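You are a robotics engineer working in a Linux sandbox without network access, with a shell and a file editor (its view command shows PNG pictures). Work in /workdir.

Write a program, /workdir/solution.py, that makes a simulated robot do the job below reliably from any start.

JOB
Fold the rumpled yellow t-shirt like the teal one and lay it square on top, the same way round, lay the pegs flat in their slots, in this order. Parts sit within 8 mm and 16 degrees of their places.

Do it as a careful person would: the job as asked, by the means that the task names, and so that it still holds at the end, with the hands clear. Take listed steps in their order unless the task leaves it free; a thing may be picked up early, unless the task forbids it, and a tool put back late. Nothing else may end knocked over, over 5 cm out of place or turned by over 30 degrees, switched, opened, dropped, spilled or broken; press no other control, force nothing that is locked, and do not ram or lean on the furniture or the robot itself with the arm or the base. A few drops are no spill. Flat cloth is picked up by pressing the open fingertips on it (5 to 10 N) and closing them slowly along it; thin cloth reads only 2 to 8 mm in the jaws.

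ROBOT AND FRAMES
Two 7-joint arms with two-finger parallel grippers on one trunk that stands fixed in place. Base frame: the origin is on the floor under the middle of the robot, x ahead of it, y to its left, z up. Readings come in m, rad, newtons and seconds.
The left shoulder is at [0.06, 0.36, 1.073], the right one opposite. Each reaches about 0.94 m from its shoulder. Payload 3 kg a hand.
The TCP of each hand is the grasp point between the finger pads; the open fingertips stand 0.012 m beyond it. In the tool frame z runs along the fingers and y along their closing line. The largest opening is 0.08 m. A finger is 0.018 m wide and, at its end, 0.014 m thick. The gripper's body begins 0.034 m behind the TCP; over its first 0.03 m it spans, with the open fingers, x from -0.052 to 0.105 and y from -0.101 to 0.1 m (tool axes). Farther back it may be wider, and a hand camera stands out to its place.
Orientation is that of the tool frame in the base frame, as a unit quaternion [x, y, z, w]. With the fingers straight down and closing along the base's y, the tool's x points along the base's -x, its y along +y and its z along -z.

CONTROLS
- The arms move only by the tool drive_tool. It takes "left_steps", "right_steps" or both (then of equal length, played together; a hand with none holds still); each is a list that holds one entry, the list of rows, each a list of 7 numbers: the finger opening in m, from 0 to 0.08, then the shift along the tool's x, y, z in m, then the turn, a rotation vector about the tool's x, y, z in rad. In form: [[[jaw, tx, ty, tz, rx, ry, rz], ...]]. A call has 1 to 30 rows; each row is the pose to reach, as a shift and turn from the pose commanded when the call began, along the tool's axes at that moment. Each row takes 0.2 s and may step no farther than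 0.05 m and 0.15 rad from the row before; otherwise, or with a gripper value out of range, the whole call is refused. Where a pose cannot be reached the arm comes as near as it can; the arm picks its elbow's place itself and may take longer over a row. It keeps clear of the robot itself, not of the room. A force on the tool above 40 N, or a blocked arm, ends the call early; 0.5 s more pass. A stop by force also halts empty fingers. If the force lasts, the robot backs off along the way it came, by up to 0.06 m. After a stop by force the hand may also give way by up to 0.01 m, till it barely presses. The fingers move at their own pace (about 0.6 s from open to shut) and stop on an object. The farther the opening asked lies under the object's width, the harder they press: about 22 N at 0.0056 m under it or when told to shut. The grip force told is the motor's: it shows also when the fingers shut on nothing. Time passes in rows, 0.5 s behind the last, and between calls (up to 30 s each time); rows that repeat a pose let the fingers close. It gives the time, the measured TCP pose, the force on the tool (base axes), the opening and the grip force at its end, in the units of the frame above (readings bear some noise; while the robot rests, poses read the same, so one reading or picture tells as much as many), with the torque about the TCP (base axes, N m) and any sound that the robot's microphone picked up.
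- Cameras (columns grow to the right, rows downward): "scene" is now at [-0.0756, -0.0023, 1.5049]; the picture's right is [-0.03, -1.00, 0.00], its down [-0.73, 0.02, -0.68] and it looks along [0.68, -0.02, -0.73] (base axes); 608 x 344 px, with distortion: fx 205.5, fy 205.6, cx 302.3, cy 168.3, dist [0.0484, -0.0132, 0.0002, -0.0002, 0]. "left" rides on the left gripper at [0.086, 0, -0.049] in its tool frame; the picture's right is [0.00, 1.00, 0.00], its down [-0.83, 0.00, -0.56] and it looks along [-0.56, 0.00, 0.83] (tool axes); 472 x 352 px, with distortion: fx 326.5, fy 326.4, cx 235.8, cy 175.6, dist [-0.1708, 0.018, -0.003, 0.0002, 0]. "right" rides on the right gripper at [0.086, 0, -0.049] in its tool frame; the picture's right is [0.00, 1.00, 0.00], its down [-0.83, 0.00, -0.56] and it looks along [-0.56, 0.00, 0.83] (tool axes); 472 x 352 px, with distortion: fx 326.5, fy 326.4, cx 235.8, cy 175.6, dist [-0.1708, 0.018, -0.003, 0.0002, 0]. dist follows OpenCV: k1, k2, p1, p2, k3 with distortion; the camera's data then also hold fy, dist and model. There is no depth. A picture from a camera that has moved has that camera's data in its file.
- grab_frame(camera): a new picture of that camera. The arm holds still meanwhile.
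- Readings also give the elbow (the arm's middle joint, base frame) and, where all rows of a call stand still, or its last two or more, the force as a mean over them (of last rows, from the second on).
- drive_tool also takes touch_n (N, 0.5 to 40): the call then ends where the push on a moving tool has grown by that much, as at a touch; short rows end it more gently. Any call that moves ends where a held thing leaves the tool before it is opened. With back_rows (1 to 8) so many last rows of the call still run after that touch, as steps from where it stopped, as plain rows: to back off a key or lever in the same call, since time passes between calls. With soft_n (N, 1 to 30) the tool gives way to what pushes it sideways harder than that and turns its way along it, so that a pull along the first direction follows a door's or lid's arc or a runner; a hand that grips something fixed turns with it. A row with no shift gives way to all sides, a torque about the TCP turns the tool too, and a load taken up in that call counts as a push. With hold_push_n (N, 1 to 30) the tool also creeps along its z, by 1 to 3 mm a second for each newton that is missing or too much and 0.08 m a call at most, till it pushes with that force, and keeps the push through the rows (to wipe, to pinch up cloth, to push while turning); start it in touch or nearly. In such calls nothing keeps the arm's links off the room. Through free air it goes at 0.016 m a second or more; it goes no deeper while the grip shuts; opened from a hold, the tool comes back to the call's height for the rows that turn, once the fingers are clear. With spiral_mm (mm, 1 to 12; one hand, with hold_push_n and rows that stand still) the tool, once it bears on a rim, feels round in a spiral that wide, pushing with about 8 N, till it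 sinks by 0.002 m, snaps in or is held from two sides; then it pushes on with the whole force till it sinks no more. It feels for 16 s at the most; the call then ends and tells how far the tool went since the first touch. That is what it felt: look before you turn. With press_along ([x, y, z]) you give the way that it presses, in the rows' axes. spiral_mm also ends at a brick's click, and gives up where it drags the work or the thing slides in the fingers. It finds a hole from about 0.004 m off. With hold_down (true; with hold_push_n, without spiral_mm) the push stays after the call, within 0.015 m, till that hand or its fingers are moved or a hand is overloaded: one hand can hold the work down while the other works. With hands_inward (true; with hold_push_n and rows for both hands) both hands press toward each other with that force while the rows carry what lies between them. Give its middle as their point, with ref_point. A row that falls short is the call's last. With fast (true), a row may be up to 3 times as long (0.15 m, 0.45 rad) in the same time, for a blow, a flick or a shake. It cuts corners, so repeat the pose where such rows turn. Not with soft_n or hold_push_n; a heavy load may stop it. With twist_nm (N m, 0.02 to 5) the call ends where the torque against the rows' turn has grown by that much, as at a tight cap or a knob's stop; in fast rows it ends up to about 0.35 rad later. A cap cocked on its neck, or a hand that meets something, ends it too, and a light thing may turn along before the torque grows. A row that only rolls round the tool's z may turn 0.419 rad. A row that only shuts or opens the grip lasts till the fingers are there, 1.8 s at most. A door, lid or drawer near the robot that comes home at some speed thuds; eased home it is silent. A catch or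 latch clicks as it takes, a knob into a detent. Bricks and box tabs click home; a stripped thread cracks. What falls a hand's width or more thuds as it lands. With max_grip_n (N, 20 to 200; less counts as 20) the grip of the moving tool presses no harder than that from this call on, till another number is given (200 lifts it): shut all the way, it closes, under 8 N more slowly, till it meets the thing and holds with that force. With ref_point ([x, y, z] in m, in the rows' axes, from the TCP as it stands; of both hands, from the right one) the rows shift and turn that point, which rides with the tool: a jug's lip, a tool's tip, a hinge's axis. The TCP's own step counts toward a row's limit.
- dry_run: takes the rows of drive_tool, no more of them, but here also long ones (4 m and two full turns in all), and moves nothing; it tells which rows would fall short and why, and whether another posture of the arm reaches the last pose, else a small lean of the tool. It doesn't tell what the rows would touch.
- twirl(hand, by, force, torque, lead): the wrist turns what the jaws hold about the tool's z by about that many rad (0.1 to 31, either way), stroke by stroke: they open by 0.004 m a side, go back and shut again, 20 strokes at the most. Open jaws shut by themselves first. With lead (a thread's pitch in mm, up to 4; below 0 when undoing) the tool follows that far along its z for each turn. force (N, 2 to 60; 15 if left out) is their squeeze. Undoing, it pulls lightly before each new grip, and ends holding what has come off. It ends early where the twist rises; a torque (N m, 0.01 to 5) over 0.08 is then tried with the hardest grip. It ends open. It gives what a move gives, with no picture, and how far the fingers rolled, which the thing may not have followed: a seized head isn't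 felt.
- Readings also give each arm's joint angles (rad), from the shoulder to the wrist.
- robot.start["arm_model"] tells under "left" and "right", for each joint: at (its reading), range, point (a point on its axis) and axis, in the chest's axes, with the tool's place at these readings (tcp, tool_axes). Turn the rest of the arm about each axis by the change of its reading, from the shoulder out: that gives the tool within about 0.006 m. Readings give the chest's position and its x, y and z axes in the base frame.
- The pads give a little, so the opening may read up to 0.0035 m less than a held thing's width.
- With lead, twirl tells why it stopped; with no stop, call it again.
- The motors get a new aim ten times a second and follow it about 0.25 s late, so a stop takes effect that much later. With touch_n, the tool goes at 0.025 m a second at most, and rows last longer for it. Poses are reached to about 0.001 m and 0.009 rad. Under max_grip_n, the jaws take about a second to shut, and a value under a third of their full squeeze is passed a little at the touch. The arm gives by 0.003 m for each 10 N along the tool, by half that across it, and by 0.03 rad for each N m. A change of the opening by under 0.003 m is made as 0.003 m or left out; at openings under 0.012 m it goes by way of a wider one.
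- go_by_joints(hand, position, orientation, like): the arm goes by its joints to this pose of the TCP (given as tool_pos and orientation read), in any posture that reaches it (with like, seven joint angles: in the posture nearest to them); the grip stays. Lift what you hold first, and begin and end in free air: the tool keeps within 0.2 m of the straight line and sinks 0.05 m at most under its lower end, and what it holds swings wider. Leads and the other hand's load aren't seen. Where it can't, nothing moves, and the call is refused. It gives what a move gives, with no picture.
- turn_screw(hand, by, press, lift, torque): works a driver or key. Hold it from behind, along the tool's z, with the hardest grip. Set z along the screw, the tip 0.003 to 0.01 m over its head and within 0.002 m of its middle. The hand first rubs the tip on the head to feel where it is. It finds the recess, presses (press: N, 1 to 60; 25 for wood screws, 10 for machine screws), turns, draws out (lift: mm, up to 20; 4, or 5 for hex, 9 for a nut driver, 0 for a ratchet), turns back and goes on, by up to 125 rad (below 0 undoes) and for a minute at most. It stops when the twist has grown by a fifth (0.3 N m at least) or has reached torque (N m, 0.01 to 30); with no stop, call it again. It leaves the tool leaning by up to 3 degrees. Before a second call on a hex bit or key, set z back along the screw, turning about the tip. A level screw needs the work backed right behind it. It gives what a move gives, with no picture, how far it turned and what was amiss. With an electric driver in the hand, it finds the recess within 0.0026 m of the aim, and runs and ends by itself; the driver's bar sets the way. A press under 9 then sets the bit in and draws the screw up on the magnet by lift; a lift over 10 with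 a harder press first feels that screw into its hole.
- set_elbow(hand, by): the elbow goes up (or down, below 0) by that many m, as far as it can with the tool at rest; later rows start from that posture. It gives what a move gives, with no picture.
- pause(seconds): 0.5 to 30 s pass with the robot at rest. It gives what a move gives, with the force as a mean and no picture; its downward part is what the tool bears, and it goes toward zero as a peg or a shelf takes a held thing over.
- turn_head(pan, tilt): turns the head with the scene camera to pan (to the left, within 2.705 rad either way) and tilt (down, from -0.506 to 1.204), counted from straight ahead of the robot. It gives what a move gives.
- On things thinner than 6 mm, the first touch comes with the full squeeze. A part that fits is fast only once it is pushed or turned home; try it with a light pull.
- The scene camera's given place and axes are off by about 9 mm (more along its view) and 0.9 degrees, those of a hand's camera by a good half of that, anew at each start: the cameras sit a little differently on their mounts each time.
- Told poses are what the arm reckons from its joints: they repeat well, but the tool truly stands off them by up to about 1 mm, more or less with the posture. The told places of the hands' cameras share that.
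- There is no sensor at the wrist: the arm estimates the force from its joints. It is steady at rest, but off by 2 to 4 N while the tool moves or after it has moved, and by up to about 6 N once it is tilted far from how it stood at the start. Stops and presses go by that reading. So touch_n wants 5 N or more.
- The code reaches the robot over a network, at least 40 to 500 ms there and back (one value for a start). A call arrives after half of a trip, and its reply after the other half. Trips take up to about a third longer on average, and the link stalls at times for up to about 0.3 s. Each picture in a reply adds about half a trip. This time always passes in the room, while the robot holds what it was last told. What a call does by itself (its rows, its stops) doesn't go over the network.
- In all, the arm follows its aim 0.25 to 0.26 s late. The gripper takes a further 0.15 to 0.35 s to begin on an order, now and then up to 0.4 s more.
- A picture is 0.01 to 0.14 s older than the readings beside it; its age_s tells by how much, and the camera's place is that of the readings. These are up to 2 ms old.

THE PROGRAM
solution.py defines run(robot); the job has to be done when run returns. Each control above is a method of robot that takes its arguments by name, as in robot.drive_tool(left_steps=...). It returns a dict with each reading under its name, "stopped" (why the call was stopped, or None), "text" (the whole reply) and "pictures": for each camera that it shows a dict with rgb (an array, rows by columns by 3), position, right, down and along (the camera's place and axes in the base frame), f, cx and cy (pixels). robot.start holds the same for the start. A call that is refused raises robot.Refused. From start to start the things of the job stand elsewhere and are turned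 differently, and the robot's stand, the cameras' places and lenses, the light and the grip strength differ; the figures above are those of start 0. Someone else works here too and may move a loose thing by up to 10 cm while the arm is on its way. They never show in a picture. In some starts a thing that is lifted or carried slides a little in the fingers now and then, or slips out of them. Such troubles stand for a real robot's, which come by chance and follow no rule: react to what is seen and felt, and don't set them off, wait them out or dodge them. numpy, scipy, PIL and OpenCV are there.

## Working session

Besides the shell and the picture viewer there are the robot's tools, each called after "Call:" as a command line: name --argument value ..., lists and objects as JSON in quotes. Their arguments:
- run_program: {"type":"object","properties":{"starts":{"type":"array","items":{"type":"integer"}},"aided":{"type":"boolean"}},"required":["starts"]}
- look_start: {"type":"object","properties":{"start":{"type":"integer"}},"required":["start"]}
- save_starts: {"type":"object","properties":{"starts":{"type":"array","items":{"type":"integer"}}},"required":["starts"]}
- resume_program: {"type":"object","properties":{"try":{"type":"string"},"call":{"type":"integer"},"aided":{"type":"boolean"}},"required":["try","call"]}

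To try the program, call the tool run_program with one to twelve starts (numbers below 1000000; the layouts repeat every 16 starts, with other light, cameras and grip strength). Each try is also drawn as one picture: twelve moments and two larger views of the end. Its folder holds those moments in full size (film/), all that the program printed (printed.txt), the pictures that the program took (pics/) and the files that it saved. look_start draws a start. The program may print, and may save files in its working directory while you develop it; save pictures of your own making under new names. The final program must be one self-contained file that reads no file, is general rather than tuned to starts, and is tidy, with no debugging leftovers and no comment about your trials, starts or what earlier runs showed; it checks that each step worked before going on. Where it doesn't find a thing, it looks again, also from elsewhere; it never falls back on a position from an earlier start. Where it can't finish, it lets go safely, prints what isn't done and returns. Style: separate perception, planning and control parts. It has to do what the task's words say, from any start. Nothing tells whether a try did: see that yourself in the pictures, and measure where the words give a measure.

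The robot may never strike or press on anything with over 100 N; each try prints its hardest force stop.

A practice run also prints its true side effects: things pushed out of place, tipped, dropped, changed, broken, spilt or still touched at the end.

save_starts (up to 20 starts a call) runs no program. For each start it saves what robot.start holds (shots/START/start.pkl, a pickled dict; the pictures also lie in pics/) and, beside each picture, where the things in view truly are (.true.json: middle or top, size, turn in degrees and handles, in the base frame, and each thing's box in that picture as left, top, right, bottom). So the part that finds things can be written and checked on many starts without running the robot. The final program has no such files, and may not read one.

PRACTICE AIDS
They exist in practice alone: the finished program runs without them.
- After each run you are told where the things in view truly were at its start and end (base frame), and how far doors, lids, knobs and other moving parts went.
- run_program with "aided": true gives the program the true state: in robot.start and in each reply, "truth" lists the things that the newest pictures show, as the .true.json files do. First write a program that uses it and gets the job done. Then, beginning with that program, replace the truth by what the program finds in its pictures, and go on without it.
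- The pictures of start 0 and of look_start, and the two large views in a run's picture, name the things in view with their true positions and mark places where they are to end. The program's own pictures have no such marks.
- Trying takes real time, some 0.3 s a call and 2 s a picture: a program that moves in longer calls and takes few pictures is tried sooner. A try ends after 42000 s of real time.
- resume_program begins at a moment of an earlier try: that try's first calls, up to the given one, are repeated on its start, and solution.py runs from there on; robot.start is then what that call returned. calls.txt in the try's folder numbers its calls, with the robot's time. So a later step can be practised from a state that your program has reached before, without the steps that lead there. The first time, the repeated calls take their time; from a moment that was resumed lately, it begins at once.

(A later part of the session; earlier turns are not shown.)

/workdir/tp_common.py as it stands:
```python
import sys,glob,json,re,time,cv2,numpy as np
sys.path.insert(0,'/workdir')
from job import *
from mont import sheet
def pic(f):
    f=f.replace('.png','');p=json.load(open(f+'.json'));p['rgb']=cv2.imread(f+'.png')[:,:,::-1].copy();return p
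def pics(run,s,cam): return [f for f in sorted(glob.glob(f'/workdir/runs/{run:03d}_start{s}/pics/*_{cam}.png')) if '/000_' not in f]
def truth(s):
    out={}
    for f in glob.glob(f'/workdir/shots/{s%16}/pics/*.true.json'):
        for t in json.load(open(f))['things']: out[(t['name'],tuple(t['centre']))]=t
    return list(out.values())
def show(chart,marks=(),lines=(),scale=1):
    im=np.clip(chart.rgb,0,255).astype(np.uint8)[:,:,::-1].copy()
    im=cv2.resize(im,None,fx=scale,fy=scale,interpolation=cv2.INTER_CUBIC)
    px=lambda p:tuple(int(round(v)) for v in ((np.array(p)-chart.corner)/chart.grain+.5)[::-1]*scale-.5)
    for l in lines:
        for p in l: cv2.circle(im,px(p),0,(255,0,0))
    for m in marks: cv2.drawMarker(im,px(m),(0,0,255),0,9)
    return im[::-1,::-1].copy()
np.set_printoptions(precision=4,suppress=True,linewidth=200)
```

Call:
run_program --starts '[48,49,50,52,54,56,57,58,59,60,61,62]' --aided true

```text
start 48: the program ran to its end; ended at 336 s after 184 calls; force stops 0; side effects: none; picture: runs/027_start48/film.png
truly, at the start (base frame, m): yellow t-shirt middle [0.821, -0.126, 0.772], its own corners (two of the hem, then the upper outer ends) [[0.742, -0.13, 0.741], [0.814, -0.122, 0.741], [0.87, -0.224, 0.741], [0.766, -0.049, 0.741]], the middle of its top edge [0.905, -0.148, 0.745], 21% lying open; peg holder middle [0.862, 0.3, 0.753], turned -92.0 degrees; red peg middle [0.747, 0.37, 0.754], turned -8.0 degrees; red peg middle [0.745, 0.304, 0.754], turned -178.0 degrees; red peg middle [0.742, 0.238, 0.754], turned 3.0 degrees; red peg middle [0.643, 0.348, 0.754], turned 167.0 degrees; red peg middle [0.64, 0.268, 0.754], turned -16.0 degrees; cork mat middle [0.757, 0.304, 0.743], turned -92.0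 degrees
truly, at the end (base frame, m): yellow t-shirt middle [0.766, -0.5, 0.802], its own corners (two of the hem, then the upper outer ends) [[0.86, -0.449, 0.789], [0.832, -0.517, 0.795], [0.785, -0.468, 0.788], [0.805, -0.51, 0.797]], the middle of its top edge [0.886, -0.511, 0.789], 30% lying open; peg holder middle [0.858, 0.3, 0.753], turned -91.0 degrees; red peg middle [0.859, 0.372, 0.762], turned -5.0 degrees; red peg middle [0.857, 0.302, 0.762], turned 180.0 degrees; red peg middle [0.856, 0.231, 0.762], turned -2.0 degrees; red peg middle [0.858, 0.338, 0.762], turned -177.0 degrees; red peg middle [0.856, 0.267, 0.762], turned -1.0 degrees; cork mat middle [0.757, 0.304, 0.743], turned -92.0 degrees; folded teal t-shirt middle [0.779, -0.504, 0.777], turned -91.0 degrees; folded red t-shirt middle [0.777, -0.502, 0.756], turned -94.0 degrees; white laundry board middle [0.776, -0.5, 0.743], turned -93.0 degrees

start 49: the program ran to its end; ended at 335 s after 184 calls; force stops 0; side effects: none; picture: runs/027_start49/film.png
truly, at the start (base frame, m): yellow t-shirt middle [0.821, -0.126, 0.772], its own corners (two of the hem, then the upper outer ends) [[0.742, -0.13, 0.741], [0.814, -0.122, 0.741], [0.87, -0.225, 0.741], [0.766, -0.049, 0.741]], the middle of its top edge [0.905, -0.149, 0.745], 21% lying open; peg holder middle [0.864, 0.285, 0.753], turned -90.0 degrees; red peg middle [0.748, 0.352, 0.754], turned -6.0 degrees; red peg middle [0.747, 0.286, 0.754], turned -176.0 degrees; red peg middle [0.747, 0.22, 0.754], turned 5.0 degrees; red peg middle [0.645, 0.327, 0.754], turned 169.0 degrees; red peg middle [0.644, 0.247, 0.754], turned -14.0 degrees; cork mat middle [0.759, 0.286, 0.743], turned -90.0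 degrees
truly, at the end (base frame, m): yellow t-shirt middle [0.749, -0.463, 0.8], its own corners (two of the hem, then the upper outer ends) [[0.812, -0.392, 0.789], [0.833, -0.465, 0.798], [0.768, -0.423, 0.789], [0.764, -0.453, 0.792]], the middle of its top edge [0.863, -0.425, 0.789], 31% lying open; peg holder middle [0.863, 0.285, 0.753], turned -90.0 degrees; red peg middle [0.862, 0.356, 0.762], turned -4.0 degrees; red peg middle [0.861, 0.286, 0.762], turned -180.0 degrees; red peg middle [0.863, 0.217, 0.762], turned 1.0 degrees; red peg middle [0.862, 0.322, 0.762], turned -174.0 degrees; red peg middle [0.861, 0.255, 0.762], turned -6.0 degrees; cork mat middle [0.759, 0.286, 0.743], turned -90.0 degrees; folded teal t-shirt middle [0.758, -0.461, 0.777], turned -71.0 degrees; folded red t-shirt middle [0.756, -0.455, 0.756], turned -74.0 degrees; white laundry board middle [0.754, -0.459, 0.743], turned -72.0 degrees; hall door lever middle [0.588, -0.834, 1.021], turned to -0.0 degrees (shut 0.0, open 40.0)
truly, parts that move: hall door lever turns from 0 (shut) to 40 (open) degrees: -0 at the start, -0 to -0 on the way, -0 at the end

start 50: the program ran to its end; ended at 353 s after 184 calls; force stops 0; side effects: none; picture: runs/027_start50/film.png
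truly, at the start (base frame, m): yellow t-shirt middle [0.821, -0.126, 0.772], its own corners (two of the hem, then the upper outer ends) [[0.742, -0.13, 0.741], [0.814, -0.122, 0.741], [0.87, -0.225, 0.741], [0.766, -0.049, 0.741]], the middle of its top edge [0.905, -0.149, 0.745], 21% lying open; peg holder middle [0.863, 0.295, 0.753], turned -90.0 degrees; red peg middle [0.746, 0.361, 0.754], turned -6.0 degrees; red peg middle [0.746, 0.295, 0.754], turned -176.0 degrees; red peg middle [0.746, 0.229, 0.754], turned 5.0 degrees; red peg middle [0.643, 0.335, 0.754], turned 169.0 degrees; red peg middle [0.643, 0.255, 0.754], turned -14.0 degrees
truly, at the end (base frame, m): yellow t-shirt middle [0.713, -0.503, 0.8], its own corners (two of the hem, then the upper outer ends) [[0.786, -0.472, 0.789], [0.788, -0.525, 0.798], [0.74, -0.462, 0.788], [0.713, -0.521, 0.792]], the middle of its top edge [0.835, -0.511, 0.789], 30% lying open; peg holder middle [0.86, 0.295, 0.753], turned -90.0 degrees; red peg middle [0.859, 0.364, 0.762], turned 1.0 degrees; red peg middle [0.858, 0.296, 0.762], turned 179.0 degrees; red peg middle [0.859, 0.226, 0.762], turned 0.0 degrees; red peg middle [0.859, 0.333, 0.762], turned -175.0 degrees; red peg middle [0.859, 0.264, 0.762], turned -3.0 degrees; cork mat middle [0.758, 0.295, 0.743], turned -90.0 degrees; folded teal t-shirt middle [0.727, -0.505, 0.777], turned -90.0 degrees; folded red t-shirt middle [0.726, -0.503, 0.756], turned -92.0 degrees; white laundry board middle [0.724, -0.502, 0.743], turned -91.0 degrees; hall door lever middle [0.588, -0.834, 1.021], turned to -0.0 degrees (shut 0.0, open 40.0)
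truly, parts that move: hall door lever turns from 0 (shut) to 40 (open) degrees: -0 at the start, -0 to -0 on the way, -0 at the end

start 52: the program ran to its end; ended at 334 s after 184 calls; force stops 0; side effects: none; picture: runs/027_start52/film.png
truly, at the start (base frame, m): yellow t-shirt middle [0.821, -0.126, 0.772], its own corners (two of the hem, then the upper outer ends) [[0.742, -0.13, 0.741], [0.814, -0.122, 0.741], [0.87, -0.224, 0.741], [0.766, -0.049, 0.741]], the middle of its top edge [0.905, -0.148, 0.745], 21% lying open; peg holder middle [0.863, 0.295, 0.753], turned -90.0 degrees; red peg middle [0.746, 0.361, 0.754], turned -6.0 degrees; red peg middle [0.746, 0.295, 0.754], turned -176.0 degrees; red peg middle [0.746, 0.229, 0.754], turned 5.0 degrees; red peg middle [0.643, 0.335, 0.754], turned 169.0 degrees; red peg middle [0.643, 0.255, 0.754], turned -14.0 degrees; cork mat middle [0.758, 0.295, 0.743], turned -90.0 degrees
truly, at the end (base frame, m): yellow t-shirt middle [0.751, -0.509, 0.8], its own corners (two of the hem, then the upper outer ends) [[0.832, -0.472, 0.789], [0.825, -0.526, 0.792], [0.773, -0.475, 0.788], [0.777, -0.523, 0.793]], the middle of its top edge [0.872, -0.513, 0.789], 31% lying open; peg holder middle [0.863, 0.295, 0.753], turned -90.0 degrees; red peg middle [0.862, 0.367, 0.762], turned -6.0 degrees; red peg middle [0.863, 0.296, 0.762], turned -180.0 degrees; red peg middle [0.862, 0.226, 0.762], turned -1.0 degrees; red peg middle [0.863, 0.332, 0.762], turned -178.0 degrees; red peg middle [0.863, 0.261, 0.762], turned 1.0 degrees; cork mat middle [0.758, 0.295, 0.743], turned -90.0 degrees; folded teal t-shirt middle [0.763, -0.511, 0.777], turned -88.0 degrees;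 folded red t-shirt middle [0.761, -0.508, 0.756], turned -91.0 degrees; white laundry board middle [0.76, -0.508, 0.743], turned -90.0 degrees; hall door lever middle [0.589, -0.834, 1.021], turned to -0.0 degrees (shut 0.0, open 40.0)
truly, parts that move: hall door lever turns from 0 (shut) to 40 (open) degrees: -0 at the start, -0 to -0 on the way, -0 at the end

start 54: the program ran to its end; ended at 323 s after 184 calls; force stops 0; side effects: none; picture: runs/027_start54/film.png
truly, at the start (base frame, m): yellow t-shirt middle [0.821, -0.126, 0.772], its own corners (two of the hem, then the upper outer ends) [[0.742, -0.13, 0.741], [0.814, -0.122, 0.741], [0.87, -0.225, 0.741], [0.766, -0.049, 0.741]], the middle of its top edge [0.905, -0.149, 0.745], 21% lying open; peg holder middle [0.862, 0.264, 0.753], turned -92.0 degrees; red peg middle [0.746, 0.333, 0.754], turned -8.0 degrees; red peg middle [0.745, 0.267, 0.754], turned -178.0 degrees; red peg middle [0.743, 0.201, 0.754], turned 3.0 degrees; red peg middle [0.643, 0.309, 0.754], turned 167.0 degrees; red peg middle [0.641, 0.229, 0.754], turned -16.0 degrees; cork mat middle [0.757, 0.266, 0.743], turned -92.0 degrees
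truly, at the end (base frame, m): yellow t-shirt middle [0.698, -0.478, 0.801], its own corners (two of the hem, then the upper outer ends) [[0.772, -0.429, 0.792], [0.762, -0.49, 0.789], [0.702, -0.444, 0.789], [0.735, -0.461, 0.79]], the middle of its top edge [0.822, -0.492, 0.79], 30% lying open; peg holder middle [0.858, 0.262, 0.753], turned -92.0 degrees; red peg middle [0.859, 0.332, 0.762], turned -2.0 degrees; red peg middle [0.857, 0.264, 0.762], turned 178.0 degrees; red peg middle [0.855, 0.194, 0.762], turned -2.0 degrees; red peg middle [0.858, 0.301, 0.762], turned -178.0 degrees; red peg middle [0.856, 0.23, 0.762], turned -3.0 degrees; cork mat middle [0.757, 0.266, 0.743], turned -92.0 degrees; folded teal t-shirt middle [0.714, -0.478, 0.777], turned -90.0 degrees; folded red t-shirt middle [0.713, -0.476, 0.756], turned -93.0 degrees; white laundry board middle [0.712, -0.474, 0.743], turned -91.0 degrees; hall door lever middle [0.588, -0.834, 1.021], turned to -0.0 degrees (shut 0.0, open 40.0)
truly, parts that move: hall door lever turns from 0 (shut) to 40 (open) degrees: -0 at the start, -0 to -0 on the way, -0 at the end

start 56: the program ran to its end; ended at 310 s after 185 calls; force stops 0; side effects: none; picture: runs/027_start56/film.png
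truly, at the start (base frame, m): yellow t-shirt middle [0.821, -0.126, 0.772], its own corners (two of the hem, then the upper outer ends) [[0.742, -0.13, 0.741], [0.814, -0.122, 0.741], [0.87, -0.224, 0.741], [0.766, -0.049, 0.741]], the middle of its top edge [0.905, -0.148, 0.745], 21% lying open; peg holder middle [0.863, 0.295, 0.753], turned -90.0 degrees; red peg middle [0.746, 0.361, 0.754], turned -6.0 degrees; red peg middle [0.746, 0.295, 0.754], turned -176.0 degrees; red peg middle [0.746, 0.229, 0.754], turned 5.0 degrees; red peg middle [0.643, 0.335, 0.754], turned 169.0 degrees; red peg middle [0.643, 0.255, 0.754], turned -14.0 degrees
truly, at the end (base frame, m): yellow t-shirt middle [0.743, -0.502, 0.802], its own corners (two of the hem, then the upper outer ends) [[0.833, -0.482, 0.789], [0.801, -0.564, 0.798], [0.779, -0.473, 0.789], [0.752, -0.498, 0.792]], the middle of its top edge [0.861, -0.531, 0.789], 29% lying open; peg holder middle [0.859, 0.295, 0.753], turned -90.0 degrees; red peg middle [0.858, 0.364, 0.762], turned 0.0 degrees; red peg middle [0.858, 0.296, 0.762], turned -180.0 degrees; red peg middle [0.858, 0.226, 0.762], turned 0.0 degrees; red peg middle [0.859, 0.333, 0.762], turned -174.0 degrees; red peg middle [0.858, 0.26, 0.762], turned 0.0 degrees; cork mat middle [0.758, 0.295, 0.743], turned -90.0 degrees; folded teal t-shirt middle [0.757, -0.505, 0.777], turned -102.0 degrees; folded red t-shirt middle [0.755, -0.504, 0.756], turned -105.0 degrees; white laundry board middle [0.755, -0.501, 0.743], turned -103.0 degrees; hall door lever middle [0.589, -0.834, 1.021], turned to -0.0 degrees (shut 0.0, open 40.0)
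truly, parts that move: hall door lever turns from 0 (shut) to 40 (open) degrees: -0 at the start, -0 to -0 on the way, -0 at the end

start 57: the program ran to its end; ended at 330 s after 199 calls; force stops 0; side effects: pile board was pushed out of place; picture: runs/027_start57/film.png
truly, at the start (base frame, m): yellow t-shirt middle [0.821, -0.126, 0.772], its own corners (two of the hem, then the upper outer ends) [[0.742, -0.13, 0.741], [0.814, -0.122, 0.741], [0.87, -0.224, 0.741], [0.766, -0.049, 0.741]], the middle of its top edge [0.905, -0.148, 0.745], 21% lying open; peg holder middle [0.857, 0.293, 0.753], turned -96.0 degrees; red peg middle [0.748, 0.371, 0.754], turned -12.0 degrees; red peg middle [0.74, 0.305, 0.754], turned 178.0 degrees; red peg middle [0.733, 0.239, 0.754], turned -1.0 degrees; red peg middle [0.642, 0.356, 0.754], turned 163.0 degrees; red peg middle [0.634, 0.276, 0.754], turned -20.0 degrees; cork mat middle [0.752, 0.304, 0.743], turned -96.0 degrees
truly, at the end (base frame, m): yellow t-shirt middle [0.751, -0.344, 0.802], its own corners (two of the hem, then the upper outer ends) [[0.85, -0.313, 0.789], [0.828, -0.389, 0.789], [0.764, -0.312, 0.788], [0.784, -0.336, 0.795]], the middle of its top edge [0.862, -0.382, 0.789], 29% lying open; peg holder middle [0.856, 0.306, 0.753], turned -96.0 degrees; red peg middle [0.862, 0.372, 0.762], turned -2.0 degrees; red peg middle [0.856, 0.306, 0.762], turned 174.0 degrees; red peg middle [0.848, 0.238, 0.762], turned -3.0 degrees; red peg middle [0.859, 0.339, 0.762], turned 171.0 degrees; red peg middle [0.852, 0.273, 0.762], turned -6.0 degrees; cork mat middle [0.752, 0.304, 0.743], turned -96.0 degrees; folded teal t-shirt middle [0.757, -0.35, 0.777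], turned -101.0 degrees; folded red t-shirt middle [0.755, -0.35, 0.756], turned -104.0 degrees; white laundry board middle [0.754, -0.346, 0.743], turned -102.0 degrees; hall door lever middle [0.589, -0.834, 1.021], turned to -0.0 degrees (shut 0.0, open 40.0)
truly, parts that move: hall door lever turns from 0 (shut) to 40 (open) degrees: -0 at the start, -0 to -0 on the way, -0 at the end

start 58: the program ran to its end; ended at 353 s after 184 calls; force stops 0; side effects: none; picture: runs/027_start58/film.png
truly, at the start (base frame, m): yellow t-shirt middle [0.821, -0.126, 0.772], its own corners (two of the hem, then the upper outer ends) [[0.742, -0.13, 0.741], [0.814, -0.122, 0.741], [0.87, -0.225, 0.741], [0.766, -0.049, 0.741]], the middle of its top edge [0.905, -0.149, 0.745], 21% lying open; peg holder middle [0.861, 0.27, 0.753], turned -95.0 degrees; red peg middle [0.751, 0.346, 0.754], turned -11.0 degrees; red peg middle [0.745, 0.281, 0.754], turned 179.0 degrees; red peg middle [0.739, 0.215, 0.754], turned 0.0 degrees; red peg middle [0.646, 0.33, 0.754], turned 164.0 degrees; red peg middle [0.639, 0.251, 0.754], turned -19.0 degrees; cork mat middle [0.757, 0.28, 0.743], turned -95.0 degrees
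truly, at the end (base frame, m): yellow t-shirt middle [0.754, -0.502, 0.801], its own corners (two of the hem, then the upper outer ends) [[0.831, -0.467, 0.789], [0.826, -0.525, 0.792], [0.788, -0.466, 0.788], [0.781, -0.525, 0.802]], the middle of its top edge [0.875, -0.511, 0.789], 29% lying open; peg holder middle [0.86, 0.27, 0.753], turned -96.0 degrees; red peg middle [0.867, 0.341, 0.762], turned -13.0 degrees; red peg middle [0.859, 0.27, 0.762], turned 174.0 degrees; red peg middle [0.852, 0.202, 0.762], turned -6.0 degrees; red peg middle [0.863, 0.308, 0.762], turned 179.0 degrees; red peg middle [0.855, 0.236, 0.762], turned -5.0 degrees; cork mat middle [0.757, 0.28, 0.743], turned -95.0 degrees; folded teal t-shirt middle [0.763, -0.503, 0.777], turned -89.0 degrees; folded red t-shirt middle [0.761, -0.5, 0.756], turned -92.0 degrees; white laundry board middle [0.76, -0.499, 0.743], turned -91.0 degrees; hall door lever middle [0.588, -0.834, 1.021], turned to -0.0 degrees (shut 0.0, open 40.0)
truly, parts that move: hall door lever turns from 0 (shut) to 40 (open) degrees: -0 at the start, -0 to -0 on the way, -0 at the end

start 59: the program ran to its end; ended at 340 s after 187 calls; force stops 0; side effects: none; picture: runs/027_start59/film.png
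truly, at the start (base frame, m): yellow t-shirt middle [0.821, -0.126, 0.772], its own corners (two of the hem, then the upper outer ends) [[0.742, -0.13, 0.741], [0.814, -0.122, 0.741], [0.87, -0.225, 0.741], [0.766, -0.049, 0.741]], the middle of its top edge [0.905, -0.149, 0.745], 21% lying open; peg holder middle [0.863, 0.304, 0.753], turned -96.0 degrees; red peg middle [0.754, 0.382, 0.754], turned -12.0 degrees; red peg middle [0.747, 0.317, 0.754], turned 178.0 degrees; red peg middle [0.739, 0.251, 0.754], turned -1.0 degrees; red peg middle [0.649, 0.368, 0.754], turned 163.0 degrees; red peg middle [0.64, 0.289, 0.754], turned -20.0 degrees; cork mat middle [0.759, 0.316, 0.743], turned -96.0 degrees
truly, at the end (base frame, m): yellow t-shirt middle [0.754, -0.462, 0.802], its own corners (two of the hem, then the upper outer ends) [[0.8, -0.442, 0.789], [0.843, -0.488, 0.791], [0.771, -0.422, 0.789], [0.774, -0.455, 0.799]], the middle of its top edge [0.871, -0.439, 0.787], 30% lying open; peg holder middle [0.86, 0.304, 0.753], turned -96.0 degrees; red peg middle [0.867, 0.372, 0.762], turned -6.0 degrees; red peg middle [0.86, 0.305, 0.762], turned 173.0 degrees; red peg middle [0.851, 0.237, 0.762], turned -6.0 degrees; red peg middle [0.863, 0.342, 0.762], turned 178.0 degrees; red peg middle [0.857, 0.274, 0.762], turned -12.0 degrees; cork mat middle [0.759, 0.316, 0.743], turned -96.0 degrees; folded teal t-shirt middle [0.759, -0.465, 0.777], turned -75.0 degrees; folded red t-shirt middle [0.758, -0.456, 0.756], turned -78.0 degrees; white laundry board middle [0.755, -0.463, 0.743], turned -77.0 degrees; hall door lever middle [0.588, -0.834, 1.021], turned to -0.0 degrees (shut 0.0, open 40.0)
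truly, parts that move: hall door lever turns from 0 (shut) to 40 (open) degrees: -0 at the start, -0 to -0 on the way, -0 at the end

start 60: the program ran to its end; ended at 327 s after 184 calls; force stops 0; side effects: none; picture: runs/027_start60/film.png
truly, at the start (base frame, m): yellow t-shirt middle [0.821, -0.126, 0.772], its own corners (two of the hem, then the upper outer ends) [[0.742, -0.13, 0.741], [0.814, -0.122, 0.741], [0.87, -0.225, 0.741], [0.766, -0.049, 0.741]], the middle of its top edge [0.905, -0.149, 0.745], 21% lying open; peg holder middle [0.863, 0.295, 0.753], turned -90.0 degrees; red peg middle [0.746, 0.361, 0.754], turned -6.0 degrees; red peg middle [0.746, 0.295, 0.754], turned -176.0 degrees; red peg middle [0.746, 0.229, 0.754], turned 5.0 degrees; red peg middle [0.643, 0.335, 0.754], turned 169.0 degrees; red peg middle [0.643, 0.255, 0.754], turned -14.0 degrees; cork mat middle [0.758, 0.295, 0.743], turned -90.0 degrees
truly, at the end (base frame, m): yellow t-shirt middle [0.775, -0.484, 0.801], its own corners (two of the hem, then the upper outer ends) [[0.866, -0.437, 0.789], [0.85, -0.524, 0.795], [0.808, -0.447, 0.789], [0.81, -0.482, 0.797]], the middle of its top edge [0.894, -0.504, 0.789], 31% lying open; peg holder middle [0.862, 0.295, 0.753], turned -90.0 degrees; red peg middle [0.86, 0.363, 0.762], turned 0.0 degrees; red peg middle [0.861, 0.299, 0.762], turned -173.0 degrees; red peg middle [0.862, 0.228, 0.762], turned 0.0 degrees; red peg middle [0.861, 0.328, 0.762], turned 179.0 degrees; red peg middle [0.863, 0.265, 0.762], turned -2.0 degrees; cork mat middle [0.758, 0.295, 0.743], turned -90.0 degrees; folded teal t-shirt middle [0.783, -0.487, 0.777], turned -96.0 degrees; folded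 red t-shirt middle [0.781, -0.489, 0.756], turned -99.0 degrees; white laundry board middle [0.781, -0.483, 0.743], turned -98.0 degrees; hall door lever middle [0.588, -0.834, 1.021], turned to -0.0 degrees (shut 0.0, open 40.0)
truly, parts that move: hall door lever turns from 0 (shut) to 40 (open) degrees: -0 at the start, -0 to -0 on the way, -0 at the end

start 61: the program ran to its end; ended at 335 s after 184 calls; force stops 0; side effects: none; picture: runs/027_start61/film.png
truly, at the start (base frame, m): yellow t-shirt middle [0.821, -0.126, 0.772], its own corners (two of the hem, then the upper outer ends) [[0.742, -0.13, 0.741], [0.814, -0.122, 0.741], [0.87, -0.225, 0.741], [0.766, -0.049, 0.741]], the middle of its top edge [0.905, -0.149, 0.745], 21% lying open; peg holder middle [0.863, 0.295, 0.753], turned -90.0 degrees; red peg middle [0.746, 0.361, 0.754], turned -6.0 degrees; red peg middle [0.746, 0.295, 0.754], turned -176.0 degrees; red peg middle [0.746, 0.229, 0.754], turned 5.0 degrees; red peg middle [0.643, 0.335, 0.754], turned 169.0 degrees; red peg middle [0.643, 0.255, 0.754], turned -14.0 degrees
truly, at the end (base frame, m): yellow t-shirt middle [0.732, -0.494, 0.8], its own corners (two of the hem, then the upper outer ends) [[0.816, -0.464, 0.789], [0.812, -0.539, 0.789], [0.748, -0.471, 0.788], [0.771, -0.481, 0.794]], the middle of its top edge [0.849, -0.506, 0.789], 30% lying open; peg holder middle [0.862, 0.294, 0.753], turned -91.0 degrees; red peg middle [0.862, 0.366, 0.762], turned -7.0 degrees; red peg middle [0.861, 0.296, 0.762], turned 179.0 degrees; red peg middle [0.86, 0.226, 0.762], turned -1.0 degrees; red peg middle [0.861, 0.332, 0.762], turned -175.0 degrees; red peg middle [0.861, 0.262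, 0.762], turned 0.0 degrees; cork mat middle [0.758, 0.295, 0.743], turned -90.0 degrees; folded teal t-shirt middle [0.739, -0.5, 0.777], turned -94.0 degrees; folded red t-shirt middle [0.737, -0.5, 0.756], turned -96.0 degrees; white laundry board middle [0.736, -0.496, 0.743], turned -95.0 degrees; hall door lever middle [0.588, -0.834, 1.021], turned to -0.0 degrees (shut 0.0, open 40.0)
truly, parts that move: hall door lever turns from 0 (shut) to 40 (open) degrees: -0 at the start, -0 to -0 on the way, -0 at the end

start 62: the program ran to its end; ended at 347 s after 192 calls; force stops 0; side effects: none; picture: runs/027_start62/film.png
truly, at the start (base frame, m): yellow t-shirt middle [0.821, -0.126, 0.772], its own corners (two of the hem, then the upper outer ends) [[0.742, -0.13, 0.741], [0.814, -0.122, 0.741], [0.87, -0.225, 0.741], [0.766, -0.049, 0.741]], the middle of its top edge [0.905, -0.149, 0.745], 21% lying open; peg holder middle [0.863, 0.295, 0.753], turned -90.0 degrees; red peg middle [0.746, 0.361, 0.754], turned -6.0 degrees; red peg middle [0.746, 0.295, 0.754], turned -176.0 degrees; red peg middle [0.746, 0.229, 0.754], turned 5.0 degrees; red peg middle [0.643, 0.335, 0.754], turned 169.0 degrees; red peg middle [0.643, 0.255, 0.754], turned -14.0 degrees; cork mat middle [0.758, 0.295, 0.743], turned -90.0 degrees
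truly, at the end (base frame, m): yellow t-shirt middle [0.75, -0.448, 0.801], its own corners (two of the hem, then the upper outer ends) [[0.825, -0.414, 0.789], [0.834, -0.47, 0.796], [0.78, -0.414, 0.788], [0.757, -0.441, 0.8]], the middle of its top edge [0.872, -0.445, 0.787], 30% lying open; peg holder middle [0.861, 0.296, 0.753], turned -90.0 degrees; red peg middle [0.86, 0.368, 0.762], turned -3.0 degrees; red peg middle [0.86, 0.297, 0.762], turned 179.0 degrees; red peg middle [0.86, 0.229, 0.762], turned 1.0 degrees; red peg middle [0.86, 0.33, 0.762], turned 179.0 degrees; red peg middle [0.861, 0.266, 0.762], turned -4.0 degrees; cork mat middle [0.758, 0.295, 0.743], turned -90.0 degrees; folded teal t-shirt middle [0.756, -0.448, 0.777], turned -89.0 degrees; folded red t-shirt middle [0.754, -0.445, 0.756], turned -92.0 degrees; white laundry board middle [0.753, -0.445, 0.743], turned -90.0 degrees; hall door lever middle [0.588, -0.834, 1.021], turned to -0.0 degrees (shut 0.0, open 40.0)
truly, parts that move: hall door lever turns from 0 (shut) to 40 (open) degrees: -0 at the start, -0 to -0 on the way, -0 at the end
```

```bash
cd /workdir; python3 tp_pile.py 27 48 54 57 60 49 52 58 61 50 56 59 62; for s in 48 49 50 52 54 56 57 58 59 60 61 62; do echo -n "$s: "; grep -h "TROUBLE\|Not done\|END\|(None" runs/027_start$s/log.txt | cut -c1-110 | tr '\n' ';'; echo; done
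```

```text
48 VAR 0.0 FL,FR,NL,NR (87,108) (91,-99) (-108,88) (-115,-76) mid(-13,4) neck(107,-4) top 0.843
54 VAR 0.0 FL,FR,NL,NR (94,88) (97,-92) (-112,87) (-117,-98) mid(-16,1) neck(109,-14) top 0.831
57 VAR 0.0 FL,FR,NL,NR (96,84) (96,-98) (-98,88) (-93,-86) mid(-6,5) neck(110,-12) top 0.839
60 VAR 0.0 FL,FR,NL,NR (89,96) (101,-101) (-110,80) (-108,-90) mid(-9,2) neck(111,-4) top 0.832
49 VAR 0.01 FL,FR,NL,NR (94,97) (100,-96) (-114,92) (-105,-89) mid(-9,1) neck(111,-0) top 0.832
52 VAR 0.01 FL,FR,NL,NR (89,103) (103,-94) (-113,93) (-114,-87) mid(-12,2) neck(108,-4) top 0.828
58 VAR 0.01 FL,FR,NL,NR (100,90) (112,-86) (-111,92) (-106,-85) mid(-9,1) neck(111,-10) top 0.839
61 VAR 0.01 FL,FR,NL,NR (95,106) (91,-97) (-111,96) (-110,-82) mid(-7,6) neck(110,-0) top 0.826
50 VAR 0.018 FL,FR,NL,NR (102,81) (102,-95) (-115,99) (-110,-85) mid(-14,3) neck(107,-7) top 0.831
56 VAR 0.018 FL,FR,NL,NR (98,75) (98,-102) (-106,96) (-120,-78) mid(-15,1) neck(106,-3) top 0.835
59 VAR 0.018 FL,FR,NL,NR (103,92) (106,-100) (-112,87) (-92,-93) mid(-4,4) neck(114,-2) top 0.829
62 VAR 0.018 FL,FR,NL,NR (95,99) (109,-93) (-115,93) (-99,-87) mid(-6,2) neck(116,4) top 0.83
48: END 0.388;
49: END 0.38;
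50: END 0.3829;
52: END 0.3841;
54: END 0.3703;
56: END 0.386;
57:   TROUBLE the right hand did not arrive;Not done: folding the shirt: the right hand did not arrive.;END 0.3859;
58: END 0.38;
59: END 0.3971;
60: END 0.3851;
61: END 0.386;
62:   TROUBLE the folded shirt does not lie square on the teal one;Not done: folding the shirt: the folded shirt does not lie square on the teal one.;END 0.3789;
```

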